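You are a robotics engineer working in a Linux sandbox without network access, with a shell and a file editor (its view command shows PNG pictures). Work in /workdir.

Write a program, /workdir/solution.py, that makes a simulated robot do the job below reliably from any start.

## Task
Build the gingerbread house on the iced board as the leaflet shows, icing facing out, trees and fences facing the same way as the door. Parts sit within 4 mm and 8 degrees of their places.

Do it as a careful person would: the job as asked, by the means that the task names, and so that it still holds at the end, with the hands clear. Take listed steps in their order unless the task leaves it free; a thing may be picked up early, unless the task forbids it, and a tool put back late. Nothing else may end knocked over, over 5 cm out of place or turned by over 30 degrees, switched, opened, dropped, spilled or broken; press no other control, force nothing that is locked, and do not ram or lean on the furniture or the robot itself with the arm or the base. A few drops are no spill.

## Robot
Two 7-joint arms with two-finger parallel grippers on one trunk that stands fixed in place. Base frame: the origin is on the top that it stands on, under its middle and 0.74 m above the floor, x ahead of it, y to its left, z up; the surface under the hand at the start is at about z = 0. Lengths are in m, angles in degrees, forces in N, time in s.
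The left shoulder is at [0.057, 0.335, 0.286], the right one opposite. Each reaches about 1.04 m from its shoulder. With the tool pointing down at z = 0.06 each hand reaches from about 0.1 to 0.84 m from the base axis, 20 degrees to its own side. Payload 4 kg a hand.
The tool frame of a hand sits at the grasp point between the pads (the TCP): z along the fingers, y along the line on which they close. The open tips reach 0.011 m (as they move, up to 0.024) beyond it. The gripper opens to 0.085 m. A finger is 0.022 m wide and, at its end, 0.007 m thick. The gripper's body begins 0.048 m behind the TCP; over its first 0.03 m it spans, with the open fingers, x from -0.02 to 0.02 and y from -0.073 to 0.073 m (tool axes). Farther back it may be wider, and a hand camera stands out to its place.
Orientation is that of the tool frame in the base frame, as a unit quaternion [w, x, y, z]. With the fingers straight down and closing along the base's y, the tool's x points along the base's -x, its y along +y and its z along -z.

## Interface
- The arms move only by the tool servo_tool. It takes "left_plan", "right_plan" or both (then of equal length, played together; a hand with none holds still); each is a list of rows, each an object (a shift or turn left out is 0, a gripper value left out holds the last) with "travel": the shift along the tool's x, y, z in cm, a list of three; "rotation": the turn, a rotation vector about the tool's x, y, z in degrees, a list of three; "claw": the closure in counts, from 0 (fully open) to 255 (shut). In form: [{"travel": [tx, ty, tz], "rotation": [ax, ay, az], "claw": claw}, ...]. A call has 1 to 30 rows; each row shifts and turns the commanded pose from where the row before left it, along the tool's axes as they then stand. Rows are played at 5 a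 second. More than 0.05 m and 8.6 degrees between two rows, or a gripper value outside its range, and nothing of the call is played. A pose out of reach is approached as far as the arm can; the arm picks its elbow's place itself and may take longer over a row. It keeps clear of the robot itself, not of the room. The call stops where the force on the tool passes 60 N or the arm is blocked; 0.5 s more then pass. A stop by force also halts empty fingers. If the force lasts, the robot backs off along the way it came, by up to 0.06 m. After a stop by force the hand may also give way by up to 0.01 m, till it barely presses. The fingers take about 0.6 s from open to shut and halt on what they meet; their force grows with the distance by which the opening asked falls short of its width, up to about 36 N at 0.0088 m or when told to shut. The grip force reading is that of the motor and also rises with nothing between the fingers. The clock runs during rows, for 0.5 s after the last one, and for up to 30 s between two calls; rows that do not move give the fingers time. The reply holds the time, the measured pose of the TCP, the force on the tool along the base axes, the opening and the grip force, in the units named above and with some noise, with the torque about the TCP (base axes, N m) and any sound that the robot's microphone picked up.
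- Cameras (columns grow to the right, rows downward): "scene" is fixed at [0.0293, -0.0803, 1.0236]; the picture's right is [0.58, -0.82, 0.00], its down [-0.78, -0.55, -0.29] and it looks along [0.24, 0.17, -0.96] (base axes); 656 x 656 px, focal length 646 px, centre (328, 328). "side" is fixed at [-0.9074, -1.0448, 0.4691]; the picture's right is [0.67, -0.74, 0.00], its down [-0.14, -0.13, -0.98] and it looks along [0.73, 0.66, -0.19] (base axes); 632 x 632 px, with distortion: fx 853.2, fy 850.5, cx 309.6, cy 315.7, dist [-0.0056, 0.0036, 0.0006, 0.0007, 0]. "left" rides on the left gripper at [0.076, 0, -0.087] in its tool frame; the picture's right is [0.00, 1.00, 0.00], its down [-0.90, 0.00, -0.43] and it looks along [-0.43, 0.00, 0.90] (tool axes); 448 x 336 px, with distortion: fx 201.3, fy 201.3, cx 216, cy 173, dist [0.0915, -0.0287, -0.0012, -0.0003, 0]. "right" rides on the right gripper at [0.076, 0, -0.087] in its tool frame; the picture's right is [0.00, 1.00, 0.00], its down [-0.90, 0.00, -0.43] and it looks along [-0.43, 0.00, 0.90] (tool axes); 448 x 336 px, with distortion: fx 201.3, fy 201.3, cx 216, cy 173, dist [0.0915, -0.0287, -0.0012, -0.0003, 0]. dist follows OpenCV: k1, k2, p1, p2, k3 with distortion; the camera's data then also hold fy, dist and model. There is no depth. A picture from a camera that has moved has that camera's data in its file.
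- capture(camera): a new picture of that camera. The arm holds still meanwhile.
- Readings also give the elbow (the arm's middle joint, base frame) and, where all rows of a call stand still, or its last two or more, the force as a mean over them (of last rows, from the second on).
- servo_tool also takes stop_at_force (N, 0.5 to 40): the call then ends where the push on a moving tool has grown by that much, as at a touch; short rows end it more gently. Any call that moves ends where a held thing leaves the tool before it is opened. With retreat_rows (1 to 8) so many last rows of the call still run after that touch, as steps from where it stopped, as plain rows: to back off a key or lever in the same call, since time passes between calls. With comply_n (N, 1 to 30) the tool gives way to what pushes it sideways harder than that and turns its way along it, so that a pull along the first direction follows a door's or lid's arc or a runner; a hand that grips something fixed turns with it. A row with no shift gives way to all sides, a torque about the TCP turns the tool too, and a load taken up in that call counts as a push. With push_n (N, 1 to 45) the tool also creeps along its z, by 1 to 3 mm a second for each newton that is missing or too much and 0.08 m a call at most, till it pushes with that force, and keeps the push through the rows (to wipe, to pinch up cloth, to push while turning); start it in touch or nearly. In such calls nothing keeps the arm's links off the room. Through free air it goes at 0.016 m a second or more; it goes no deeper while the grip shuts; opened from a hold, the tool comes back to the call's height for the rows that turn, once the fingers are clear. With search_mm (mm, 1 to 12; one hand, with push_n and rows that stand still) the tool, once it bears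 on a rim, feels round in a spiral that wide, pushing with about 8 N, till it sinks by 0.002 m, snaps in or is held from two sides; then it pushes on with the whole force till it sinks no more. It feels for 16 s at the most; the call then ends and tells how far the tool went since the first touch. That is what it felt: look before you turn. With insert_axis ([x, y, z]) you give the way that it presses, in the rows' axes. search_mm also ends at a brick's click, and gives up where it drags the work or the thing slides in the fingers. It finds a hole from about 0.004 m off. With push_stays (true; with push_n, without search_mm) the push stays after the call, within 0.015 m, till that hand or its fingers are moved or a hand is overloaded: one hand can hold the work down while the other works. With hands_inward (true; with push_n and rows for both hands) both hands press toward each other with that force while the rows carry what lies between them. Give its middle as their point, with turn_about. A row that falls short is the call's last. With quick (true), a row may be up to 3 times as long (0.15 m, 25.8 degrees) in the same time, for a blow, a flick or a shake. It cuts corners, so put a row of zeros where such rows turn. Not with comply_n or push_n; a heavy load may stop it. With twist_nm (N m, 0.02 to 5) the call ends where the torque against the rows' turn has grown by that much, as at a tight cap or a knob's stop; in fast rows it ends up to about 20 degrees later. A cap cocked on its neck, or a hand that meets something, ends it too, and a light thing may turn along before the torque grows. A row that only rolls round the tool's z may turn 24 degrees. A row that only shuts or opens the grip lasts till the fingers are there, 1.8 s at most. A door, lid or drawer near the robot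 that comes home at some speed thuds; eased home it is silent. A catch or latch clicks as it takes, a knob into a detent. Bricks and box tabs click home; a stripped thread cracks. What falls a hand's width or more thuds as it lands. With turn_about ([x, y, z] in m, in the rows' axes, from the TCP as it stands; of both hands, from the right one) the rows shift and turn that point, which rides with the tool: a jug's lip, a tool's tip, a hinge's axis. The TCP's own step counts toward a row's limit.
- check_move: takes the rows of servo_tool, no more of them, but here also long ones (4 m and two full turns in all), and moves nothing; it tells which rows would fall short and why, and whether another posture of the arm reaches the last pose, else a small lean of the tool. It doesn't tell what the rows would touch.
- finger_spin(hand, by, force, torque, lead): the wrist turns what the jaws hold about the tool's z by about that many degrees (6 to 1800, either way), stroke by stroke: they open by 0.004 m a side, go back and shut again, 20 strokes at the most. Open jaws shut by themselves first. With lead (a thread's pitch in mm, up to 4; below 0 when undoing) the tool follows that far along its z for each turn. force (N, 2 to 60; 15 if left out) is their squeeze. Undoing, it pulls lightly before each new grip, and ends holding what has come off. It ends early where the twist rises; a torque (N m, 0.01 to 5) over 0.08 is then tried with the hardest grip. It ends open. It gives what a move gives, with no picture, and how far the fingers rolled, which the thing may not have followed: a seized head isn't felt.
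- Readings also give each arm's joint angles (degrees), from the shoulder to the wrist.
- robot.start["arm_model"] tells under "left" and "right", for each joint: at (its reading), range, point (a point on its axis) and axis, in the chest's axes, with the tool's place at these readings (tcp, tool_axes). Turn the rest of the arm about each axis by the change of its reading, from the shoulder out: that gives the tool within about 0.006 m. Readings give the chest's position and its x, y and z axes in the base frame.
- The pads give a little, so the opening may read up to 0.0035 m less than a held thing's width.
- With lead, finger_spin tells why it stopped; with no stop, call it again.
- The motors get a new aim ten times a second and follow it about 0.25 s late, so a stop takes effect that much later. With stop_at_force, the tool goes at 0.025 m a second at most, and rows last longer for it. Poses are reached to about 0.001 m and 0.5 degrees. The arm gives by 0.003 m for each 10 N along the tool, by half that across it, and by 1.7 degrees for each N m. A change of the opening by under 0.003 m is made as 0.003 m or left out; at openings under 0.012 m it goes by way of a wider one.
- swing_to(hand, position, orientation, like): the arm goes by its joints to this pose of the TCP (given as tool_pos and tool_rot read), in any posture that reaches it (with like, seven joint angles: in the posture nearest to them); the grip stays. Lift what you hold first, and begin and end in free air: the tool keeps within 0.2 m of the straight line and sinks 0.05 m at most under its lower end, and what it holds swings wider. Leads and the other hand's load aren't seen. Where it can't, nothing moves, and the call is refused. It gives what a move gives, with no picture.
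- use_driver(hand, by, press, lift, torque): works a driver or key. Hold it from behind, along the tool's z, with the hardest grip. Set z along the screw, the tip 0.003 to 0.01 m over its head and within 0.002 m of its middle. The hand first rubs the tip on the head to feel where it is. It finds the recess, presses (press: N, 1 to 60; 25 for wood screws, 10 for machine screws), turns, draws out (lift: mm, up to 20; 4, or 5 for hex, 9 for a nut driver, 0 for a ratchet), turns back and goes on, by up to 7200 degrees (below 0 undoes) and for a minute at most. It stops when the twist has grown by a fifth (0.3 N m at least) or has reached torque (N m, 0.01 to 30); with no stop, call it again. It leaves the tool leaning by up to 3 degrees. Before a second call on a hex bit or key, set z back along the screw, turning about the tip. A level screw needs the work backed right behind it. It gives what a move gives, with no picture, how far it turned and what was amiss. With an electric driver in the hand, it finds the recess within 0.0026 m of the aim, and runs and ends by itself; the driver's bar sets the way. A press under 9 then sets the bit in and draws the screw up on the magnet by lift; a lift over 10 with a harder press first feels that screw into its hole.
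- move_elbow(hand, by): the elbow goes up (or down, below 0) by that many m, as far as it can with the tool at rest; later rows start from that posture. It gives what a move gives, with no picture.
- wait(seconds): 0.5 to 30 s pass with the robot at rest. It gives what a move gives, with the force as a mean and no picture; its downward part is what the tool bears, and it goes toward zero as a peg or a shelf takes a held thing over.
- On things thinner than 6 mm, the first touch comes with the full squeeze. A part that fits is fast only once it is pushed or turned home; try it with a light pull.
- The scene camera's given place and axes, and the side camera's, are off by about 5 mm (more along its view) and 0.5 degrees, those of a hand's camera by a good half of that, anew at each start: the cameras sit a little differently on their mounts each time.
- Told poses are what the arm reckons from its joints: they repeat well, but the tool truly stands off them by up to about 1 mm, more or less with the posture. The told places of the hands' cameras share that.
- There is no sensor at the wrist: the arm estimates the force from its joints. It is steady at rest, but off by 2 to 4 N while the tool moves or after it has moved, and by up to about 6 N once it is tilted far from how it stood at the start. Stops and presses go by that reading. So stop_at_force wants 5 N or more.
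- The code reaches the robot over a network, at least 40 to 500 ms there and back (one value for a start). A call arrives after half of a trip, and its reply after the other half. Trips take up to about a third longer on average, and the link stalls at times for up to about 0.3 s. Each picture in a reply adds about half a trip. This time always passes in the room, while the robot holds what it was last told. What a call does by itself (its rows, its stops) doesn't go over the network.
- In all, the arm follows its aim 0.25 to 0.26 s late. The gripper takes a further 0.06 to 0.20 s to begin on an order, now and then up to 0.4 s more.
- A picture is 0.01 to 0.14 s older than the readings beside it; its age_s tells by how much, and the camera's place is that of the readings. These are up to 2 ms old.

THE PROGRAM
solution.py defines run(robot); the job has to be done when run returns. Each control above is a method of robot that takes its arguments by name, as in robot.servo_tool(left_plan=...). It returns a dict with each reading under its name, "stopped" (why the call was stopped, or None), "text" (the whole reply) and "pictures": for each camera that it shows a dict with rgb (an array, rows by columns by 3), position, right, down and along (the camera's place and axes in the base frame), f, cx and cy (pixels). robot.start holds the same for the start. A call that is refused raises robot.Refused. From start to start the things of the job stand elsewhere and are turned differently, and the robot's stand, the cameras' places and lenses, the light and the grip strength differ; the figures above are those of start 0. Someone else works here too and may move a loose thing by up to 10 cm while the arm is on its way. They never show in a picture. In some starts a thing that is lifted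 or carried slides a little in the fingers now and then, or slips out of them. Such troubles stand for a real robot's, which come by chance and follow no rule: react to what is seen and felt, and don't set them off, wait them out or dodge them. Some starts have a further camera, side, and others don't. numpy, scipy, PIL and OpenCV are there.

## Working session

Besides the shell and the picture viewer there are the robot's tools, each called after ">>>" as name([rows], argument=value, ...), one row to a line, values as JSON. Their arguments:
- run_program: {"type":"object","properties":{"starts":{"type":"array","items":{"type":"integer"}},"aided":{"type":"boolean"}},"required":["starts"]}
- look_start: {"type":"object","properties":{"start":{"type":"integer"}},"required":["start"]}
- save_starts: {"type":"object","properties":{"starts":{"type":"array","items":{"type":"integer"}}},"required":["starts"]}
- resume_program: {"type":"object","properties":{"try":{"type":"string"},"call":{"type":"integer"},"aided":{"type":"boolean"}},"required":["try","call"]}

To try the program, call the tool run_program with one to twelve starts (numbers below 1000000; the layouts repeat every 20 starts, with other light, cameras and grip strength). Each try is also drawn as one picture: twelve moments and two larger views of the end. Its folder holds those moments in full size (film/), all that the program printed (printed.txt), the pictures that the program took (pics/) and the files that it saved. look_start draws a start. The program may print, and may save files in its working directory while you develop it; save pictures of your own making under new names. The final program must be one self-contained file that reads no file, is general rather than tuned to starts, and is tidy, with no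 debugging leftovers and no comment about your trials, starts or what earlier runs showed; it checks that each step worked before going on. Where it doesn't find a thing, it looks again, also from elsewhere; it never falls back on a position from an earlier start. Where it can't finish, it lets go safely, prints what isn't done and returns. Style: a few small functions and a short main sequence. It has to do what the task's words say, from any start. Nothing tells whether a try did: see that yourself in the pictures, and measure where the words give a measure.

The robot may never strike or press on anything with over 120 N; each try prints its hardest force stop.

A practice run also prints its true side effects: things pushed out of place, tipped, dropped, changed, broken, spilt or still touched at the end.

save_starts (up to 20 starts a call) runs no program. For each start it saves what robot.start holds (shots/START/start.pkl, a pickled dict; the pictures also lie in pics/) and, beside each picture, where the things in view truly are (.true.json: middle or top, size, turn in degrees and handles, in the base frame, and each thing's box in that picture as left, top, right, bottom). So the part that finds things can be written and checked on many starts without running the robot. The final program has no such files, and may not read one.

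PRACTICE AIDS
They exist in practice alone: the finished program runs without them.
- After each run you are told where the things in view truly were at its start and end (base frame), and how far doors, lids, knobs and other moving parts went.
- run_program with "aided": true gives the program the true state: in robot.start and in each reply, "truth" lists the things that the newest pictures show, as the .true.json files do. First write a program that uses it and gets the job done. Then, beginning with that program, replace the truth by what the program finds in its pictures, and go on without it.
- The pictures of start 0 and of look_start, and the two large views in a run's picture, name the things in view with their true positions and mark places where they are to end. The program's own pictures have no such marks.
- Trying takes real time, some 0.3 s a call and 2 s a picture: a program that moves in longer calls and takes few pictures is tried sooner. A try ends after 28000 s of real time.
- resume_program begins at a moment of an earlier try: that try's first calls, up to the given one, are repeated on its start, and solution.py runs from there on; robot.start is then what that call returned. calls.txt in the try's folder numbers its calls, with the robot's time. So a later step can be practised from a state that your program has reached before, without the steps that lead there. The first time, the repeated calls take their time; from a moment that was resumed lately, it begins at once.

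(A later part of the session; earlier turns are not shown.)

```bash
cd /workdir/dev; wc -l p*.py ../solution.py; cat p6_work.py
```

```text
   354 p1_geom.py
   351 p2_see.py
   437 p3_arm.py
   254 p4_site.py
   248 p5_plan.py
   315 p6_work.py
     8 pc.py
    16 pin.py
    14 plot.py
     8 pm.py
    19 ps.py
  1912 ../solution.py
  3936 total


# ---------------------------------------------------------------- the work

SEARCH = [(0, 0), (0, 0), (0, 1.1), (0, -1.1), (1, 0), (-1, 0), (1, 1.5), (-1, -1.5), (-1, 1.5), (1, -1.5)]
STICK_SEARCH = [(0.75 * k ** 0.5 * np.cos(2.4 * k), 0.4 * k ** 0.5 * np.sin(2.4 * k)) for k in range(32)]


def choose(site, step):
    """The loose piece that suits a step, after a close look at it."""
    seat = (site.room.board.pose @ step.seat)[:3, 3]
    for piece in sorted((p for p in site.room.loose if p.shape is step.part), key=lambda p: norm(p.middle - seat)):
        if not piece.shape.flat:
            site.refit(piece, site.close_view(piece.middle, 0.24, 0, 12), 0.5)
            return piece
        if site.shows_door(piece) == step.door:
            return piece
    raise Trouble(f"no {step.name} is to be found")


def reach_for(site, step, piece):
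    """Bring a hand over a piece in a way that suits the step, and tell that way."""
    for plan in islice(plans(site.arms, step, piece), 20):
        say("  plan", plan.arm.side, "cost %.1f" % plan.cost, "tilt %.0f" % tilt_of(piece.pose @ inv(plan.held)), show(plan.held), plan.q_pick.round(), plan.q_entry.round())  # DEV
        plan.arm.clear_the_way()
        plan.arm.fingers(plan.gap)
        if plan.arm.travel(plan.above @ piece.pose @ inv(plan.held), plan.q_pick):
            return plan
    raise Trouble(f"no hand can take the {piece.shape.name}")


def take(site, step, piece):
    """Pick a piece up in a way that suits the step, and tell that way."""
    plan = reach_for(site, step, piece)
    arm, above = plan.arm, plan.above
    site.refit(piece, arm.look(), [0, 1, 0, 0, 0, 1] if piece.shape.flat else 0.8)
    grasp = piece.pose @ inv(plan.held)
    if arm.glide(above @ grasp, grasp, stop_at_force=9):
        site.room.bumps.append(grasp)
        raise Trouble(f"the fingers met something beside the {piece.shape.name}")
    state(arm, "around")  # DEV
    if piece.shape is LOLLIPOP:
        arm.fingers(plan.width - (9 if plan.width < 0.03 else 3) * MM)
    else:
        arm.pinch(plan.width)
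    state(arm, "shut")  # DEV
    if not arm.holding() or abs(arm.gap - plan.width) > 2 * MM:
        raise Trouble(f"the fingers missed the {piece.shape.name}")
    arm.load, arm.source = Body(piece.shape, plan.held), (piece.pose, plan.q_pick)
    site.room.loose.remove(piece)
    arm.move(above @ grasp, step=0.008)
    state(arm, "lifted")  # DEV
    return plan


def let_go(arm):
    """Open the fingers a little, and for the lollipop as much more as there is room for; then draw them back."""
    piece, arm.load = Body(arm.load.shape, arm.tool @ arm.load.pose), None
    wider = [arm.gap + mm * MM for mm in (12, 10, 8) if piece.shape is LOLLIPOP]
    wider = [gap for gap in wider if distance_from(arm.room.bodies(), arm.outline([arm.tool], arm.q[None], gap)) > 0.4 * MM]
    arm.room.loose.append(piece)
    arm.fingers(max([opening(arm.gap), *wider]))
    state(arm, "open")  # DEV
    depth = reach_of_tips(arm.gap) - carry(inv(arm.tool) @ piece.pose, piece.shape.skin)[:, 2].min()
    arm.move(arm.aim @ shift(z=-min(depth + 0.012, 0.06)), step=0.002 if piece.shape is LOLLIPOP else 0.012)
    return piece


def lay_down(arm, pose, q):
    """Set the load down at a pose away from the board; q: about the joint angles over it."""
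    goal = pose @ inv(arm.load.pose)
    above = shift(z=0.04) @ goal
    if not arm.travel(above, arm.kin.solve(above[None], [q])[0][0]):
        raise Trouble(f"there is no way to lay the {arm.load.shape.name} down")
    arm.glide(shift(z=0.5 * MM) @ goal, stop_at_force=6)
    let_go(arm)


def tool_for(plan, offset):
    """The tool pose that has the load at this offset from its seat."""
    return plan.arm.room.board.pose @ plan.seat @ offset @ inv(plan.arm.load.pose)


def watch(plan):
    """Bring the other hand to where it best sees the load go in."""
    watcher = plan.arm.other
    watcher.fingers(OPEN)
    for tool, q in lookouts(plan, plan.arm.load):
        if watcher.travel(tool, q):
            say("  watch", (tool @ LENS)[:3, 3] - plan.arm.tool[:3, 3], q.round())  # DEV
            return
    say("  watch doubt 9.99")  # DEV


def check_load(site, plan):
    """Measure how the load sits in the hand; tells how high its foot's higher end is over the seat."""
    arm, load = plan.arm, plan.arm.load
    if not arm.holding():
        raise Trouble(f"the {load.shape.name} has slipped out")
    if load.shape.flat:
        load.pose = plan.held @ motion(twist_of(inv(plan.held) @ load.pose) * [1, 0, 1, 0, 1, 0])
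    pose = site.regard(arm, Body(load.shape, arm.tool @ load.pose), play_in_hand(load))
    load.pose, offset = inv(arm.tool) @ pose, inv(site.room.board.pose @ plan.seat) @ pose
    say("    at", show(offset), "F", arm.reply[arm.side + "_wrist_force"], "grip", arm.grip)  # DEV
    return carry(offset, load.shape.skin[load.shape.skin[:, 2] < MM])[:, 2].max()


def seat_load(site, plan, aside):
    """One go at bringing the load from just over its seat right down into it; tells whether it got there."""
    arm, sunk = plan.arm, plan.arm.load.shape.sunk
    poised, *dip = [tool_for(plan, aside @ T) for T in plan.way.dip]
    arm.settle(poised)
    state(arm, "poised")  # DEV
    ahead = shift(*(arm.aim - poised)[:3, 3])
    arm.glide(*[ahead @ T for T in dip], step=0.002, stop_at_force=7)
    state(arm, "in")  # DEV
    if sunk and check_load(site, plan) > sunk - 1.8 * MM:
        return False
    for _ in range(2):
        offset = inv(site.room.board.pose @ plan.seat) @ arm.tool @ arm.load.pose
        level = motion(twist_of(offset) * [0, 0, 0, 0, -arm.load.shape.flat, 0])
        goal = tool_for(plan, shift(z=0.2 * MM - offset[2, 3]) @ offset @ level)
        arm.glide(goal @ inv(arm.tool) @ arm.aim, step=0.003, stop_at_force=7)
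        state(arm, "seated")  # DEV
        if check_load(site, plan) < (2.2 if sunk else 3.2) * MM:
            return True
    return False


def put(site, plan):
    """Carry the load to its seat, watched by the other hand, and leave it there; tells how it then stands."""
    arm, part = plan.arm, plan.arm.load.shape
    if not arm.travel(tool_for(plan, plan.way.approach[0]), plan.q_entry):
        raise Trouble(f"there is no way for the {part.name}")
    state(arm, "entry")  # DEV
    watch(plan)
    check_load(site, plan)
    arm.move(*[tool_for(plan, T) for T in plan.way.approach], stop_at_force=9)
    for x, y in STICK_SEARCH if part is LOLLIPOP else SEARCH:
        check_load(site, plan)
        if seat_load(site, plan, shift(x * MM, y * MM)):
            piece = let_go(arm)
            piece.pose = site.regard(arm, piece, spread(2, 3))
            return piece
        say("  MISSED")  # DEV
        height = (inv(site.room.board.pose @ plan.seat) @ arm.tool @ arm.load.pose)[2, 3]
        arm.move(shift(z=part.sunk + 0.009 - height) @ arm.aim, tool_for(plan, plan.way.approach[-1]), step=0.006)
    raise Trouble(f"the {part.name} does not go into its place")


def sits(site, step, piece, strictly=True):
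    """Whether a piece stands in the seat of a step: strictly, with a margin for errors of measurement."""
    seats = [site.room.board.pose @ step.seat @ turn("z", a) for a in step.turns]
    offset = min((inv(seat) @ piece.pose for seat in seats), key=lambda T: apart(np.eye(4), T)[1])
    distance = norm(carry(offset, step.part.middle) - step.part.middle)
    angle = apart(np.eye(4), offset)[1]
    if step.part is LOLLIPOP:
        angle = np.degrees(norm(carry(offset, LOLLIPOP.ball)[:2]) / LOLLIPOP.ball[2])
    say("  PLACED", step.name, "%.1f mm %.1f deg" % (distance / MM, angle), show(offset))  # DEV
    if strictly:
        return distance < 3.2 * MM and angle < (2.5 if step.part is LOLLIPOP else 6)
    return distance < 4 * MM and angle < 8


def can_take(site, step, piece):
    return next(plans(site.arms, step, piece), None) is not None


def lay_aside(site, step, piece):
    """Lay a piece down where a hand can take it as the step needs it."""
    _, aside = min(islice(detours(site.arms, step, piece), 5), key=lambda found: found[0], default=(0, None))
    if not aside:
        raise Trouble(f"no hand can take the {step.part.name}")
    plan = take(site, aside, piece)
    lay_down(plan.arm, site.room.board.pose @ aside.seat, plan.q_entry)


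def set_in_place(site, step, piece):
    """Bring a piece to its seat, and set it anew while it does not sit well and can be taken again."""
    for _ in range(3):
        piece = put(site, take(site, step, piece))
        if sits(site, step, piece) or not can_take(site, step, piece):
            break
    return piece


def carry_out(site, step, piece=None):
    """Do a step with this piece, or with one that suits it unless that is in its seat already."""
    if piece is None:
        piece = choose(site, step)
        if sits(site, step, piece, strictly=False):
            return site.room.build_in(piece, step)
        if not can_take(site, step, piece):
            lay_aside(site, step, piece)
            piece = choose(site, step)
    piece = set_in_place(site, step, piece)
    if not sits(site, step, piece, strictly=False):
        raise Trouble(f"the {step.name} does not stay in its place")
    site.room.build_in(piece, step)


def clear_hands(site):
    """Put back what a hand still holds, and take both hands out of the way."""
    for arm in sorted(site.arms, key=lambda arm: arm.load is not None):
        if arm.load and arm.holding():
            arm.glide(shift(z=0.03) @ arm.aim, step=0.01)
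            lay_down(arm, *arm.source)
        elif arm.load or arm.gap < 0.07:
            arm.load = None
            arm.fingers(opening(arm.gap))
            arm.glide(shift(z=0.05) @ arm.aim, step=0.012)
        arm.park()


def straighten(site, piece):
    """Set a leaning piece upright by closing the fingers loosely round it."""
    piece.pose = site.room.board.pose @ piece.step.seat
    plan = reach_for(site, piece.step, piece)
    arm, above = plan.arm, plan.arm.aim
    arm.fingers(0.04)
    site.true_up([arm.look()], site.room.pieces())
    arm.move(piece.pose @ inv(plan.held), stop_at_force=6)
    for gap in (0.02, 0.013, plan.width + 1.3 * MM, 0.03):
        arm.fingers(gap)
        state(arm, "straighten")  # DEV
    arm.move(above)


def leans(piece):
    return piece.shape.flat and piece.shape is not WALL and np.radians(tilt_of(piece.pose)) * piece.shape.middle[2] > 2 * MM


def put_right(site, steps):
    """Look over what these steps have built: straighten what leans, and set anew what has left its place."""
    room = site.room
    for _ in range(3):
        for step in steps:
            if not any(piece.step is step for piece in room.built):
                carry_out(site, step)
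        unseen = site.look_over()
        amiss = [p for p in room.built if leans(p) or not (p.shape.flat or sits(site, p.step, p))]
        amiss = [p for p in amiss if p not in unseen and can_take(site, p.step, p)]
        if not unseen + amiss:
            return
        say("  AMISS", [p.step.name for p in unseen], [p.step.name for p in amiss])  # DEV
        for piece in amiss:
            if piece.shape.flat:
                straighten(site, piece)
            else:
                room.built.remove(piece)
                room.loose.append(piece)
                carry_out(site, piece.step, piece)
        for piece in unseen:
            find_again(site, piece)


def find_again(site, piece):
    """If a piece that is not seen in its place turns up elsewhere, bring it back."""
    room = site.room
    others = sum(other.shape is piece.shape for other in room.loose)
    room.built.remove(piece)
    site.survey(0.0)
    strays = [other for other in room.loose if other.shape is piece.shape and not overlap(other, piece)]
    if len(strays) > others:
        carry_out(site, piece.step)
    else:
        room.loose = [other for other in room.loose if not overlap(other, piece)]
        room.built.append(piece)


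def attempt(site, name, action, *arguments):
    """Do something, looking round anew after each trouble; tells whether it is done."""
    for offset in (0.0, 0.03, -0.03, 0.015, -0.015, 0.045):
        try:
            if not site.surveyed:
                site.first_survey(offset)
            elif not site.up_to_date:
                clear_hands(site)
                site.survey(offset)
            site.up_to_date = True
            action(site, *arguments)
            return True
        except (Trouble, site.robot.Refused) as trouble:
            print(f"{name}: {trouble}")
            say("TROUBLE", trouble)  # DEV
            site.up_to_date = False
    return False


def build(site, steps):
    for done, step in enumerate(steps):
        say("STEP", step.name)  # DEV
        save_state(site)  # DEV
        if step.name == "left roof slab":
            attempt(site, "gables", put_right, steps[:done])
        if not attempt(site, step.name, carry_out, step):
            return
        say("  TRUE", audit(site))  # DEV
    attempt(site, "house", put_right, steps)


def run(robot):
    robot = wrap(robot)  # DEV
    site, steps = Site(robot), leaflet_steps()
    begin(site, steps)  # DEV
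    try:
        build(site, steps)
        clear_hands(site)
    except (Trouble, robot.Refused) as trouble:
        print(trouble)
    finally:  # DEV
        dump(site)  # DEV
    done = [piece.step for piece in site.room.built if sits(site, piece.step, piece, strictly=False)]
    undone = [step.name for step in steps if step not in done]
    print("Not done: " + ", ".join(undone) if undone else "The house is built.")
```

```bash
cd /workdir/dev; cat p5_*.py
```

```text
# ---------------------------------------------------------------- the leaflet, and how to carry out a step of it

@dataclass(eq=False)
class Way:
    """A piece's poses from its seat: down to just over it, and then into the mouth of its slot."""
    approach: list
    dip: list

    def turned(self, T):
        """The same way for a piece that is turned by T in its seat."""
        return Way(*[list(inv(T) @ np.array(poses) @ T) for poses in (self.approach, self.dip)])


@dataclass(eq=False)
class Step:
    """A piece's seat on the board, the ways that lead there, and the turns that leave it alike."""
    name: str
    part: Part
    seat: np.ndarray
    ways: list
    turns: tuple = (0,)
    door: bool = False
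    aside: bool = False


def up(mm, heading=0):
    return shift(z=mm * MM) @ turn("z", heading)


def corner_first(half_length, tilt):
    """Ways that dip one corner into the slot and slide it to the end, so that the other corner must fit."""
    def pose(side, along, height, share):
        corner = side * half_length * MM
        return shift(corner + side * along * MM, 0, height * MM) @ turn("y", side * tilt * share) @ shift(-corner)

    return [Way([pose(s, -2.2, 38, 1), pose(s, -2.2, 17, 1)],
                [pose(s, -2.2, 14, 1), pose(s, -2.2, 9.3, 1), pose(s, 1.2, 9.3, 1), pose(s, 1.8, 6.5, 0), up(6)])
            for s in (1, -1)]


def leaflet_steps():
    def slot(x, y, heading=0):
        return shift(x * MM, y * MM, -12 * MM) @ turn("z", heading)

    def roof(side):
        return slot(0, 35, 90 - 90 * side) @ shift(52 * MM, 0, 61 * MM) @ turn("y", 40) @ shift(x=-34.2 * MM) @ turn("z", 90)

    between_gables = [Way([up(85, a), up(40, a), up(40), up(18)], [up(14), up(8)]) for a in (25, -25)]
    uphill = shift(y=3 * MM)
    down_to_hooks = [Way([uphill @ up(30), uphill @ up(12)], [uphill @ up(4), uphill @ up(1.5), up(1.5)])]
    sides = (("left", -1), ("right", 1))
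    return [Step("door gable", GABLE, slot(0, -10), corner_first(45, 3.5), door=True),
            Step("window gable", GABLE, slot(0, 80, 180), corner_first(45, 3.5)),
            *[Step(f"{name} wall", WALL, slot(41.5 * s, 35, 90 * s), between_gables) for name, s in sides],
            *[Step(f"{name} roof slab", SLAB, roof(s), down_to_hooks, (0, 180)) for name, s in sides],
            Step("chimney", CHIMNEY, slot(0, 35) @ up(103), [Way([up(35), up(10)], [up(5), up(3)])], (0, 180)),
            *[Step(f"{name} tree", TREE, slot(66 * s, -52), corner_first(9, 13)) for name, s in sides],
            Step("lollipop", LOLLIPOP, slot(26, -52), [Way([up(40), up(18)], [up(14), up(8)])], tuple(range(0, 360, 15))),
            *[Step(f"{name} fence", FENCE, slot(52 * s, -94), corner_first(30, 5)) for name, s in sides]]


@dataclass(eq=False)
class Plan:
    """held: the piece in the tool frame; seat and way as in a step; above: the shift by which the piece is lifted;
    q_pick, q_seat and q_entry: joint angles over the piece, at its seat and over its seat; gap: the opening to take it."""
    cost: float
    arm: Arm
    held: np.ndarray
    width: float
    seat: np.ndarray
    way: Way
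    q_pick: np.ndarray
    q_seat: np.ndarray
    q_entry: np.ndarray = None
    above: np.ndarray = None
    gap: float = None


def tilt_of(T):
    """The angle between a pose's z and the vertical."""
    return np.degrees(np.arccos(abs(T[..., 2, 2]).clip(max=1)))


def grasps(room, piece, holds):
    """The free tool poses that take these holds of a piece, each with the width there and how awkward it is."""
    ground = 0.018 if carry(piece.pose, piece.shape.skin)[:, 2].min() > 0.009 else 0.0
    for grip in holds:
        reach, skin = reach_of_tips(grip.width), gripper(round(opening(grip.width) / MM)).skin
        tips = [(a, b * grip.width / 2, reach) for a in (-0.011, 0.011) for b in (-1, 1)]
        for flip, lean in product((0, 180), grip.leans):
            G = grip.pose @ turn("y", lean) @ turn("z", flip) @ shift(z=0.011 - reach)
            G = piece.pose @ shift(z=max(0, grip.floor - carry(G, tips)[:, 2].min())) @ G
            G = shift(z=max(0, ground + 1.5 * MM - carry(G, tips)[:, 2].min())) @ G
            failed = sum(norm((G - bump)[:3, 3]) < 0.015 and abs(G[:3, 1] @ bump[:3, 1]) > 0.9 for bump in room.bumps)
            if G[2, 2] < -0.45 and distance_from(room.pieces(piece), np.insert(carry(G, skin), 3, 0, 1), False) > 0:
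                yield G, grip.width, grip.cost + (tilt_of(G) / 28) ** 2 + 4 * failed


def opening(width, play=0.006):
    """How far the fingers open round a piece; unless more play is asked for, just enough to let it go."""
    return min(width + play, 0.08)


def tightness(arm, poses, q, gap, piece):
    """The cost of how near the arm comes to other things at these poses: infinite if it would touch them."""
    room, balls = arm.room, arm.outline(poses, q, gap)
    free = min(distance_from(room.fixed + room.pieces(piece), balls, False), arm.off_itself(poses, q),
               arm.off_other(poses, q, True) - 0.01)
    if min(free, distance_from([room.board], balls)) < 0.4 * MM:
        return np.inf
    return 3 * ramp(free, 0.015, 0) + min(6.0, ramp(room.off_clutter(balls), 0.01, 0).sum() / 40)


def lift_for(room, piece, grasp, width):
    """The shift that lifts a piece free: straight up or, from under something, back along the fingers; or None."""
    skin = carry(piece.pose, piece.shape.skin)
    lowest = carry(grasp, gripper(round(opening(width, 0.016) / MM)).skin)[:, 2].min()
    height = max(skin[:, 2].max() + 0.018 - lowest, 0.035)
    back = grasp[:3, 2] / grasp[2, 2]
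    for lift in height * np.array([UP] if piece.shape.flat else [UP, back, 1.5 * back]):
        path = np.r_[np.linspace(lift / 2, lift, 3), lift + np.outer([0.02, 0.04], UP)]
        if distance_from(room.fixed, np.insert(np.concatenate(path[:, None] + skin[::5]), 3, 0.004, 1)) > 0:
            return shift(*lift)
    return None


def work_out(plan, piece):
    """Complete a plan by the moves at both ends, and add to its cost; tells whether they can be made."""
    arm, room = plan.arm, plan.arm.room
    grasp = piece.pose @ inv(plan.held)
    plan.above = lift_for(room, piece, grasp, plan.width)
    if plan.above is None:
        return False
    pick = np.array([grasp, *between(grasp, plan.above @ grasp, 6)])
    place = room.board.pose @ plan.seat @ np.array([np.eye(4), plan.way.dip[1], *plan.way.approach[::-1]]) @ inv(plan.held)
    q_pick, q_place = arm.follow(plan.q_pick, pick), arm.follow(plan.q_seat, place)
    if q_pick is None or q_place is None:
        return False
    plan.q_pick, plan.q_entry = q_pick[-1], q_place[-1]
    plan.cost += tightness(arm, place, q_place, opening(plan.width), piece)
    for play, penalty in ((0.016, 0), (0.007, 5)) if plan.cost < np.inf else ():
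        plan.gap = opening(plan.width, play)
        cost = tightness(arm, pick, q_pick, plan.gap, piece)
        if cost < np.inf:
            plan.cost += cost + penalty
            return True
    return False


def can_carry(plan, piece):
    arm, room = plan.arm, plan.arm.room
    start = plan.above @ piece.pose @ inv(plan.held)
    entry = room.board.pose @ plan.seat @ plan.way.approach[0] @ inv(plan.held)
    with room.without(piece), arm.supposing(plan.width):
        return arm.route(start, plan.q_pick, entry, plan.q_entry, Body(piece.shape, plan.held), alone=True) is not None


def plans(arms, step, piece):
    """The ways to bring a piece to its seat with one grasp, best first. A wall's iced side is left to the other hand."""
    board, rough, done = arms[0].room.board.pose, [], []
    found = list(grasps(arms[0].room, piece, piece.shape.holds + piece.shape.makeshifts * step.aside))
    if not found:
        return
    tools, widths, awkward = map(np.array, zip(*found))
    held = inv(tools) @ piece.pose
    for arm in arms:
        q_pick, pick_cost = arm.kin.postures(tools)
        options = [(i, step.seat @ turn("z", a)) for i in np.flatnonzero(np.isfinite(pick_cost)) for a in step.turns]
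        options = [(i, seat) for i, seat in options if (seat @ inv(held[i]))[2, 2] < -0.25]
        if options:
            seated = np.array([board @ seat @ inv(held[i]) for i, seat in options])
            for (i, seat), tilt, q, cost in zip(options, tilt_of(seated), *arm.kin.postures(seated)):
                cost += pick_cost[i] + awkward[i] + (tilt / 45) ** 2 + abs(q - q_pick[i]).max() / 150
                cost += 1.5 * (piece.shape is WALL and (board @ seat)[1, 1] * arm.stand[0, 1] < 0)
                ways = [way.turned(inv(step.seat) @ seat) for way in step.ways]
                rough += [Plan(cost, arm, held[i], widths[i], seat, way, q_pick[i], q) for way in ways]
    rough = sorted((plan for plan in rough if plan.cost < 20), key=lambda plan: plan.cost)
    while rough or done:
        best = min(done, key=lambda plan: plan.cost, default=None)
        if rough and (best is None or rough[0].cost < best.cost):
            plan = rough.pop(0)
            if work_out(plan, piece):
                done.append(plan)
        else:
            done.remove(best)
            if can_carry(best, piece):
                yield best


def facing(arm, target, across):
    """Postures from which an arm's camera sees a point, those first that are near and look along a direction."""
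    q, lenses = arm.kin.repertoire
    sight = target - lenses[:, :3, 3]
    x, y, z = np.einsum("nij,ni->jn", lenses[:, :3, :3], sight)
    distance = norm(sight, axis=1)
    keep = np.flatnonzero((abs(x) < 0.65 * z) & (abs(y + 0.2 * z) < 0.32 * z) & (abs(distance - 0.27) < 0.11))
    keep = keep[np.argsort(distance[keep] / (0.3 + abs(unit(sight[keep]) @ across)) + 0.01 * arm.kin.strain(q[keep]))]
    return lenses[keep] @ inv(LENS), q[keep]


def lookouts(plan, load):
    """Poses and joint angles from which the other hand sees the load's place when poised and its height when seated.

    Those come first that leave the least doubt.
    """
    worker, watcher, room, part = plan.arm, plan.arm.other, plan.arm.room, load.shape
    poses = [room.board.pose @ plan.seat @ T for T in (plan.way.approach[0], plan.way.approach[-1], np.eye(4))]
    tools = np.array(poses) @ inv(load.pose)
    tools = np.r_[tools, [tools[2] @ shift(z=-0.04)]]
    bulk = worker.balls(tools, worker.kin.solve(tools, [plan.q_entry] * 4)[0], plan.width)
    keep_off = np.concatenate([*bulk, worker.stand, load_balls(tools[:3], load)])
    hands = [Body(gripper(round(plan.width / MM)), tool) for tool in tools]
    known = [prior_for(part, play_in_hand(load)) + insight(worker.imagine(tools[i], [hands[i]]), part, poses[i], room)
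             for i in (1, 2)]

    def doubt(tool):
        shots = [watcher.imagine(tool, [hands[i], Body(gripper(85), tool)], bulk[i, 9:-4]) for i in (1, 2)]
        total = [before + insight(shot, part, T, room) for before, shot, T in zip(known, shots, poses[1:])]
        first, last = np.sqrt(np.diagonal(inv(total), axis1=1, axis2=2))
        return norm(first * [1, 1, 1, 0.03, 0.03, 0]) + norm(last * [0, 0, 1, 0, 0.015, 0])

    def is_free(tool, q):
        balls = watcher.balls([tool], q[None], OPEN)[0, 1:]
        return ball_gap(balls, keep_off) > 0.012 and room.clearance(balls) > 0.015 and watcher.off_itself([tool], q[None]) > 0.015

    free = (found for found in zip(*facing(watcher, carry(poses[1], part.middle), tools[1][:3, 1])) if is_free(*found))
    return sorted(islice(free, 60), key=lambda found: doubt(found[0]))


def detours(arms, step, piece):
    """Steps that lay a piece down in a free place from where one grasp brings it to its seat, with their costs."""
    room, part = arms[0].room, piece.shape
    spots = [np.array([[x, y, 0.02, 0.03]]) for x in np.arange(0.14, 0.5, 0.05) for y in np.arange(-0.35, 0.36, 0.05)]
    with room.without(piece):
        spots = [s[0, :3] for s in spots if min(distance_from(room.bodies(), s, False), room.off_clutter(s)[0]) > 0.04]
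    rest = np.eye(4) if part.flat else part.rest
    rise = [inv(rest) @ up(mm) @ rest for mm in (40, 10, 5)]
    for spot in sorted(spots, key=lambda spot: norm(spot - piece.middle))[:24:2]:
        for heading in range(0, 360, 60):
            pose = shift(*spot[:2]) @ turn("z", heading) @ shift(*-carry(rest, part.middle) * [1, 1, 0]) @ rest
            aside = Step(f"{step.name} laid aside", part, inv(room.board.pose) @ pose, [Way(rise[:1], rise[1:])], aside=True)
            first = next(plans(arms, aside, piece), None)
            with room.without(piece):
                second = first and next(plans(arms, step, Body(part, pose)), None)
            if second:
                yield first.cost + second.cost, aside
```

```bash
cd /workdir/dev; cat p3_*.py
```

```text
# ---------------------------------------------------------------- arms

class Trouble(Exception):
    """A step did not go as it should."""


LENS = frame(np.column_stack([[0, 1, 0], unit([-0.902, 0, -0.431]), unit([-0.431, 0, 0.902])]), (0.076, 0, -0.087))
HAND_BALLS = np.array([(0.084, 0, -0.103, 0.03), (0.06, 0, -0.12, 0.025), (-0.04, 0, -0.11, 0.028), (0, 0, -0.12, 0.046),
                       (0.055, 0.025, -0.165, 0.032), (0.055, -0.025, -0.165, 0.032)])
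OPEN = 0.085


def between(A, B, count):
    """Poses along the straight line from A to B."""
    spin = twist_of(inv(A) @ B)[3:]
    return np.array([frame(A[:3, :3] @ Rotation.from_rotvec(spin * t).as_matrix(), A[:3, 3] + t * (B - A)[:3, 3])
                     for t in np.arange(1, count + 1) / count])


def viewpoint(target, distance, heading, tilt, roll):
    """The tool pose whose camera looks at a point toward a heading, tilted from straight down."""
    sight = turn("z", heading) @ turn("y", -tilt) @ DOWN @ turn("z", 90 + roll) @ shift(z=-distance)
    return shift(*target) @ sight @ turn("x", -13) @ inv(LENS)


class Kinematics:
    def __init__(self, model, chest):
        self.at, self.limits = np.array(model["at"]), np.array(model["range"])
        self.points, self.axes = np.array(model["point"]) + chest, unit(model["axis"])
        self.tool = frame(np.array(model["tool_axes"]).T, model["tcp"] + chest)
        self.repertoire = self.low_postures(300000)

    def low_postures(self, count):
        """Of so many postures drawn at random, the easy ones that have the camera low over the table, with its poses."""
        draw = np.random.default_rng(0)
        q = draw.uniform([-70, -20, 0, 15, 0, 0, -165], [105, 85, 0, 142, 0, 0, 165], (count, 7))
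        q[:, [2, 4, 5]] = draw.normal(0, [25, 45, 40], (count, 3))
        q[:, 5] += 180 - q[:, 1] - q[:, 3]
        lenses = np.concatenate([self.chain(some)[2] for some in np.array_split(q, 30)]) @ LENS
        keep = (abs(lenses[:, 2, 3] - 0.2) < 0.12) & (self.slack(q).min(1) > 10)
        return q[keep], lenses[keep]

    def chain(self, q):
        """The joints' places and axes and the tool's pose, for rows of joint angles."""
        R, t, points, axes = np.tile(np.eye(3), (len(q), 1, 1)), np.zeros((len(q), 3)), [], []
        for point, axis, angle in zip(self.points, self.axes, np.radians(q - self.at).T[..., None, None]):
            points.append(R @ point + t)
            axes.append(R @ axis)
            K = np.cross(axis, np.eye(3)).T
            R = R @ (np.eye(3) + np.sin(angle) * K + (1 - np.cos(angle)) * (K @ K))
            t = points[-1] - R @ point
        tool = np.tile(np.eye(4), (len(q), 1, 1))
        tool[:, :3, :3], tool[:, :3, 3] = R, t
        return np.stack(points, 1), np.stack(axes, 1), tool @ self.tool

    def solve(self, goals, q, rounds=25):
        """Joint angles near q that reach the goals, and which of them do."""
        q = np.array(q, float)
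        for _ in range(rounds):
            points, axes, tool = self.chain(q)
            error = np.c_[(goals - tool)[:, :3, 3], 0.15 * np.cross(tool[:, :3, :3], goals[:, :3, :3], axis=1).sum(2)]
            J = np.concatenate([np.cross(axes, tool[:, None, :3, 3] - points), 0.3 * axes], 2)
            step = np.degrees(J @ np.linalg.solve(J.transpose(0, 2, 1) @ J + 1e-4 * np.eye(6), error[..., None]))[..., 0]
            q += step / (abs(step).max(1, keepdims=True) / 20).clip(1)
            q[:, 1::2] = q[:, 1::2].clip(*self.limits[1::2].T)
        return q, (norm(error, axis=1) < 0.5 * MM) & ((tool * goals)[:, :3, :3].sum((1, 2)) > 2)

    def slack(self, q):
        return np.minimum(q - self.limits[:, 0], self.limits[:, 1] - q)

    def strain(self, q):
        """How awkward postures are: near the joints' ends, twisted, or with a low elbow."""
        slack = self.slack(q)
        cost = (((35 - slack).clip(0) / 25) ** 2).sum(1) + 0.3 * ((q[:, [2, 4]] / 90) ** 2).sum(1)
        cost += ((0.55 - self.chain(q)[0][:, 3, 2]).clip(0) / 0.1) ** 2 + ((15 - q[:, 5]).clip(0) / 20) ** 2
        return np.where((slack > [8, 8, 8, 3, 8, 4, 10]).all(1), cost, np.inf)

    def postures(self, goals):
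        """For each goal the least awkward joint angles and their strain (infinite if out of reach)."""
        swivels = np.array([0, 25, -25, 55, -55, 90, -90])
        goals = np.repeat(goals, len(swivels), 0)
        swivel = np.resize(swivels, len(goals))
        wrist = goals[:, :3, 3] - 0.31 * goals[:, :3, 2] - self.points[1]
        q = np.tile([0.0, 25, 0, 100, 0, 60, 0], (len(goals), 1))
        q[:, 0] = np.degrees(np.arctan2(wrist[:, 1], wrist[:, 0])) * self.axes[0, 2] + 0.75 * swivel
        q[:, 2] = swivel
        _, axes, tool = self.chain(q)
        q[:, 6] = np.degrees(np.arctan2((np.cross(tool[:, :3, 0], goals[:, :3, 0]) * axes[:, 6]).sum(1),
                                        (tool[:, :3, 0] * goals[:, :3, 0]).sum(1)))
        q, reached = self.solve(goals, q)
        q = (q + 180) % 360 - 180
        strain = np.where(reached, self.strain(q), np.inf).reshape(-1, len(swivels))
        best = strain.argmin(1)
        return q[best + len(swivels) * np.arange(len(best))], strain.min(1)

    def balls(self, q):
        """Balls (x, y, z, radius) that enclose the upper arm, forearm and wrist."""
        points = self.chain(q)[0]
        parts = [np.insert(points[:, a] + t * (points[:, b] - points[:, a]), 3, radius, 1)
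                 for a, b, radius, n in ((1, 3, 0.06, 9), (3, 5, 0.052, 8), (5, 6, 0.048, 6))
                 for t in np.linspace(0, 1, n)]
        return np.stack(parts, 1)


def hand_balls(tools, gap):
    """Balls that enclose the whole hand, for each tool pose."""
    fingers = [(0, s * (gap / 2 + y), z, r) for s in (-1, 1) for y, z, r in ((0.004, 0.005, 0.02), (0.015, -0.045, 0.035))]
    balls = np.r_[HAND_BALLS, fingers]
    return np.array([np.c_[carry(T, balls[:, :3]), balls[:, 3]] for T in tools])


def load_balls(tools, load):
    """Small balls on a load (a body in the tool frame, or None), for each tool pose."""
    points = [carry(T @ load.pose, load.shape.skin[::5]) for T in tools] if load else [np.zeros((0, 3))]
    return np.insert(np.concatenate(points), 3, 0.002, 1)


def ball_gap(first, second):
    first, second = first.reshape(-1, 1, 4), second.reshape(1, -1, 4)
    return (norm(first[..., :3] - second[..., :3], axis=2) - first[..., 3] - second[..., 3]).min()


class Room:
    """Where everything is known to stand, and the grasps at which a hand met something (bumps).

    Travelling hands keep out of unseen, as loose things may be anywhere in it.
    """

    def __init__(self):
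        self.post, self.loose, self.built, self.bumps = Body(POST, np.eye(4)), [], [], []
        self.fixed, self.board, self.unseen, self.clutter = [self.post], None, None, None

    @property
    def icing(self):
        """The height under which a piece on the board can't be told from its slot."""
        return self.board.pose[2, 3] + 2 * MM

    def pieces(self, but=None):
        return [piece for piece in self.loose + self.built if piece is not but]

    def bodies(self, but=None):
        return [body for body in self.fixed + [self.board] if body] + self.pieces(but)

    @contextmanager
    def without(self, piece):
        lists = self.loose, self.built
        self.loose, self.built = [[p for p in pieces if p is not piece] for pieces in lists]
        yield
        self.loose, self.built = lists

    def build_in(self, piece, step):
        piece.step = step
        self.loose.remove(piece)
        self.built.append(piece)

    def move_board(self, pose):
        for piece in self.built:
            piece.pose = pose @ inv(self.board.pose) @ piece.pose
        self.board.pose = pose

    def off_clutter(self, balls):
        """Each ball's distance from the things that are seen but not known."""
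        return self.clutter.query(balls[:, :3], distance_upper_bound=0.12)[0] - balls[:, 3] - 0.005

    def clearance(self, balls, travelling=False):
        """The least distance between these balls and anything in the room."""
        if travelling or self.clutter is None:
            return distance_from(self.bodies() + [self.unseen] * bool(self.unseen), balls)
        return min(distance_from(self.bodies(), balls), self.off_clutter(balls).min())


def distance_from(bodies, balls, table=True):
    """The least distance, up to 0.05 m, between balls and these bodies or the table."""
    least = min(0.05, (balls[:, 2] - balls[:, 3]).min() if table else 1)
    for body in bodies:
        local = carry(inv(body.pose), balls[:, :3])
        near = norm(np.maximum(body.shape.low - local, local - body.shape.high).clip(0), axis=1) - balls[:, 3] < least
        if near.any():
            least = min(least, (body.shape.distance(local[near]) - balls[near, 3]).min())
    return least


class Arm:
    def __init__(self, robot, side, room):
        self.robot, self.side, self.room = robot, side, room
        self.kin = Kinematics(robot.start["arm_model"][side], np.array(robot.start["chest position"]))
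        self.column = np.array([(*self.kin.points[0, :2], z, 0.055 + 0.015 * (z > 0.27)) for z in np.arange(0, 0.72, 0.05)])
        self.stand = self.column[:6]
        self.camera, self.other, self.load, self.source = Camera(spread(3, 0.4)), None, None, None
        self.note(robot.start)
        self.aim, self.claw = self.tool, 0

    def note(self, reply):
        w, x, y, z = reply[self.side + "_tool_rot"]
        self.tool = frame(Rotation.from_quat([x, y, z, w]).as_matrix(), reply[self.side + "_tool_pos"])
        self.q, self.gap = np.array(reply[self.side + "_joint angles"]), reply[self.side + "_finger_gap"]
        self.grip = reply[self.side + "_finger_force"]
        self.reply = reply  # DEV
        heard(self)  # DEV
        return reply["stopped"]

    @contextmanager
    def supposing(self, gap):
        actual, self.gap = self.gap, gap
        yield
        self.gap = actual

    def hand(self):
        return Body(gripper(round(self.gap / MM)), self.tool)

    def bulk(self):
        """Balls that enclose this arm, its stand and its hand as they are now."""
        return np.r_[self.stand, self.balls([self.tool], self.q[None], self.gap)[0]]

    def outline(self, tools, q, gap):
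        """Balls on the arm and the gripper at these poses, with a margin that grows away from the finger tips."""
        skin = gripper(round(gap / MM)).skin
        margins = 0.05 * (reach_of_tips(gap) - skin[:, 2])
        balls = self.balls(tools, q, gap)[:, :-4].reshape(-1, 4)
        return np.concatenate([balls + [0, 0, 0, 0.004]] + [np.c_[carry(T, skin), margins] for T in tools])

    def off_itself(self, tools, q):
        """The least distance of the hand from its own stand and upper arm at these poses."""
        pairs = zip(hand_balls(tools, self.gap), self.kin.balls(q))
        return min(ball_gap(hand, np.r_[self.stand, links[:7]]) for hand, links in pairs) - 0.005

    def balls(self, tools, q, gap):
        """Balls that enclose the arm and its hand at these poses."""
        return np.concatenate([self.kin.balls(q), hand_balls(tools, gap)], 1)

    def off_other(self, tools, q, parked=False):
        """The least distance at these poses from the other arm, as it is now or when it is parked."""
        return ball_gap(self.balls(tools, q, self.gap), self.other.column if parked else self.other.bulk())

    def clearance(self, tools, q, travelling=False, load=None):
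        """The least distance of the arm and its load from the room at these poses."""
        least = min(self.room.clearance(self.outline(tools, q, self.gap), travelling), self.off_itself(tools, q))
        return min(least, self.room.clearance(load_balls(tools, load))) if load else least

    def glide(self, *goals, step=0.04, **options):
        """Move straight through these poses; tells why the move was stopped, if it was."""
        rows, last = [], self.aim
        for goal in goals:
            distance, angle = apart(last, goal)
            for pose in between(last, goal, int(max(distance / step, angle / 8)) + 1):
                d, last = twist_of(inv(last) @ pose), pose
                rows.append({"travel": (d[:3] * 100).tolist(), "rotation": np.degrees(d[3:]).tolist()})
        for i in range(0, len(rows), 30):
            stopped = self.note(self.robot.servo_tool(**{self.side + "_plan": rows[i:i + 30]}, **options))
            if stopped:
                self.aim = self.tool
                return stopped
        self.aim = goals[-1]
        return None

    def move(self, *goals, **options):
        stopped = self.glide(*goals, **options)
        if stopped:
            raise Trouble(f"the {self.side} arm was stopped: {stopped}")

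    def settle(self, goal):
        """Bring the load's foot closely to where this tool pose has it, making up for what the arm falls short."""
        self.move(shift(*(self.aim - self.tool)[:3, 3] / 2) @ goal)
        for _ in range(3):
            short = ((goal - self.tool) @ self.load.pose)[:3, 3]
            if norm(short) > 0.3 * MM:
                self.move(shift(*0.8 * short) @ self.aim)

    def fingers(self, gap):
        claw = min(round(255 * (1 - gap / OPEN)), 255)
        if claw != self.claw:
            self.claw = claw
            self.note(self.robot.servo_tool(**{self.side + "_plan": [{"claw": claw}]}))

    def pinch(self, width):
        """Close lightly on a brittle thing.

        The fingers often stop short, so they close anew till the grip will do. About a millimetre under the width
        the grip leaps, so they go that far only as a last resort.
        """
        self.fingers(width)
        goes = [(2 / 3, enough) for enough in np.linspace(2.4, 1.2, 10)] + [(mm, 0.8) for mm in (1, 1, 1, 1, 4 / 3, 5 / 3, 2)]
        for k, (under, enough) in enumerate(goes):
            if self.grip > 1.5 and self.gap > width + 0.55 * MM:
                break
            self.fingers(width + (5 + k % 3) * MM)
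            self.fingers(width - under * MM)
            say("    pinch", under * MM, self.gap, self.grip)  # DEV
            if self.grip > enough:
                break

    def holding(self):
        """Whether the fingers press on something; a low reading is taken anew, as a light grip is near the noise."""
        for _ in range(4):
            if self.grip > 0.6:
                return True
            self.note(self.robot.wait(seconds=0.5))
        return False

    def swing(self, tools, way):
        """Go by the joints to the last of these poses, in shorter swings if the whole one is refused."""
        x, y, z, w = Rotation.from_matrix(tools[-1][:3, :3]).as_quat()
        try:
            stopped = self.note(self.robot.swing_to(hand=self.side, position=tools[-1][:3, 3].tolist(),
                                                    orientation=[w, x, y, z], like=way[-1].tolist()))
        except self.robot.Refused:
            say("REFUSED", len(way), self.q, way[-1].round())  # DEV
            if len(way) < 2:
                raise
            half = len(way) // 2
            self.swing(tools[:half], way[:half])
            return self.swing(tools[half:], way[half:])
        self.aim = self.tool if stopped else tools[-1]
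        if stopped:
            raise Trouble(f"the {self.side} arm was stopped: {stopped}")

    def look(self):
        data = self.robot.capture(camera=self.side)["pictures"][self.side]
        shot = Shot(data, self.camera, [self.hand(), self.other.hand()], np.r_[self.bulk()[:15], self.other.bulk()[:-4]])
        keep(shot, self.side)  # DEV
        return shot

    def imagine(self, tool, hands, balls=np.zeros((0, 4))):
        """What a picture from a tool pose would cover, with the grippers and these balls standing as given."""
        shot = Shot(self.robot.start["pictures"][self.side], self.camera, hands, balls)
        shot.told = tool @ LENS
        return shot

    def follow(self, q, poses):
        """The joint angles at these poses when they are reached one by one from q, or None.

        A joint that is near its end at the outset may go a little further, as the arm can spare it by moving its elbow.
        """
        way, least = [q], np.minimum(2, self.kin.slack(q) - 6)
        for pose in poses:
            q, reached = self.kin.solve(pose[None], way[-1][None], 10)
            if not reached[0] or (self.kin.slack(q) < least).any():
                return None
            way.append(q[0])
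        return np.array(way[1:])

    def lifted(self, pose, q, height, load):
        """A clear pose at this height over a pose, if need be drawn toward the middle, and its joint angles; or None."""
        inward = unit([0.3 - pose[0, 3], 0.4 * self.stand[0, 1] - pose[1, 3], 0])
        for aside in (0, 0.04, 0.08):
            line = between(pose, shift(*(max(0, height - pose[2, 3]) * UP + aside * inward)) @ pose, 4)
            way = self.follow(q, line)
            if way is not None and self.clearance(line[-1:], way[-1:], True, load) > 0.01:
                balls = np.r_[self.outline(line, way, self.gap), load_balls(line, load)]
                if distance_from(self.room.bodies(), balls) > (0.002 if aside else -0.004):
                    return line[-1], way[-1]
        return None

    def between_stops(self, first, last):
        """Tool poses and joint angles on the way by the joints from one stop to the next."""
        way = np.linspace(first[1], last[1], 3 + int(abs(last[1] - first[1]).max() / 7))
        tools = self.kin.chain(way)[2]
        tools[[0, -1]] = first[0], last[0]
        return tools, way

    def is_clear(self, stops, load, alone):
        """Whether the way by these stops has room enough, or about as much as its ends have."""
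        tools, way = map(np.concatenate, zip(*map(self.between_stops, stops, stops[1:])))
        ends = tools[[0, -1]], way[[0, -1]]
        least = min(0.002, self.off_other(tools[:1], way[:1], alone) - 0.001)
        if self.off_other(tools, way, alone) < np.clip(self.off_other(*ends, alone) - 0.004, least, 0.015):
            return False
        return self.clearance(tools, way, True, load) > np.clip(self.clearance(*ends, True, load) - 0.005, 0.008, 0.02)

    def route(self, start, q_start, goal, q_goal, load=None, alone=False):
        """The stops (pose, joint angles) of a clear way between two poses: as low as may be, or else with the arm drawn in."""
        ends = []
        for height in (0, 0.17, 0.2, 0.23, 0.27, 0.32):
            first = self.lifted(start, q_start, height, load)
            last = first and self.lifted(goal, q_goal, height, load)
            if last:
                ends.append((first, last))
                if self.is_clear(ends[-1], load, alone):
                    return ends[-1]
        for (first, last), share, fold in product(ends[::-2], (0.5, 0.75, 0.25, 1, 0), ((0, 104), (20, 85), (-14, 120))):
            q = first[1] + share * (last[1] - first[1])
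            q[1:6] = fold[0], 0, fold[1], 0, 180 - sum(fold)
            stops = first, (self.kin.chain(q[None])[2][0], q), last
            if self.is_clear(stops, load, alone):
                return stops
        return None

    def travel(self, goal, q):
        """Take the hand and its load to a pose; tells whether there was a way."""
        stops = self.route(self.tool, self.q, goal, q, self.load)
        if stops is None:
            return False
        if apart(self.aim, stops[0][0])[0] > 0.003:
            self.move(stops[0][0], step=0.025)
        try:
            for tools, way in map(self.between_stops, stops, stops[1:]):
                legs = 1 + int(norm(np.diff(tools[:, :3, 3], axis=0), axis=1).sum() / 0.45)
                for leg in np.array_split(np.arange(1, len(way)), min(legs, len(way) - 1)):
                    self.swing(tools[leg], way[leg])
        except self.robot.Refused:
            return False
        if apart(self.aim, goal)[0] > 0.001:
            self.move(goal, step=0.025)
        return apart(self.tool, goal)[0] < 0.005

    def go_to_any(self, goals, costs=0.0, margin=0.015):
        """Go to the handiest of these poses that is clear; tells whether there was one."""
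        goals = np.array(goals)
        postures, strain = self.kin.postures(goals)
        total = strain + costs + abs(postures - self.q).max(1) / 150
        least = min(0.02, self.other.off_other([self.other.tool], self.other.q[None], True) - 0.005)
        for i in np.argsort(total)[:np.isfinite(total).sum()][:150]:
            pose, q = goals[[i]], postures[[i]]
            if self.off_other(pose, q) > least and self.clearance(pose, q) > margin and self.travel(pose[0], q[0]):
                return True
        return False

    def view(self, target, distance, heading, tilt, asides=(0, 25, -25, 60, -60, 120, -120, 180), steep=(1, 0.4)):
        """A picture of a point, from as near to this direction as the room allows, or None."""
        options = np.array(list(product((0, 0.05), asides, steep, (0, 90, 180, 270))))
        goals = [viewpoint(target, distance + far, heading + aside, tilt * s, roll) for far, aside, s, roll in options]
        costs = 20 * options[:, 0] + (abs(options[:, 1]) / 60 + 1 - options[:, 2]) * tilt / 20
        sights = [np.linspace([*target, 0], [*(goal @ LENS)[:3, 3], 0], 16) for goal in goals]
        costs += [4 * ramp(distance_from([self.room.post], sight, False), 0.018, 0) for sight in sights]
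        return self.look() if self.go_to_any(goals, costs) else None

    def park(self):
        """Go out to the side, clear of the work and of the other arm."""
        side = np.sign(self.kin.points[0, 1])
        goals = [shift(0.2, 0.6 * side, 0.26) @ turn("z", a) @ DOWN for a in range(0, 360, 45)]
        return apart(self.tool, goals[0])[0] < 0.02 or self.go_to_any(goals)

    def clear_the_way(self):
        """Have the other arm park, if need be after this one; tells whether it has."""
        return self.other.park() or (self.park() and self.other.park())
```

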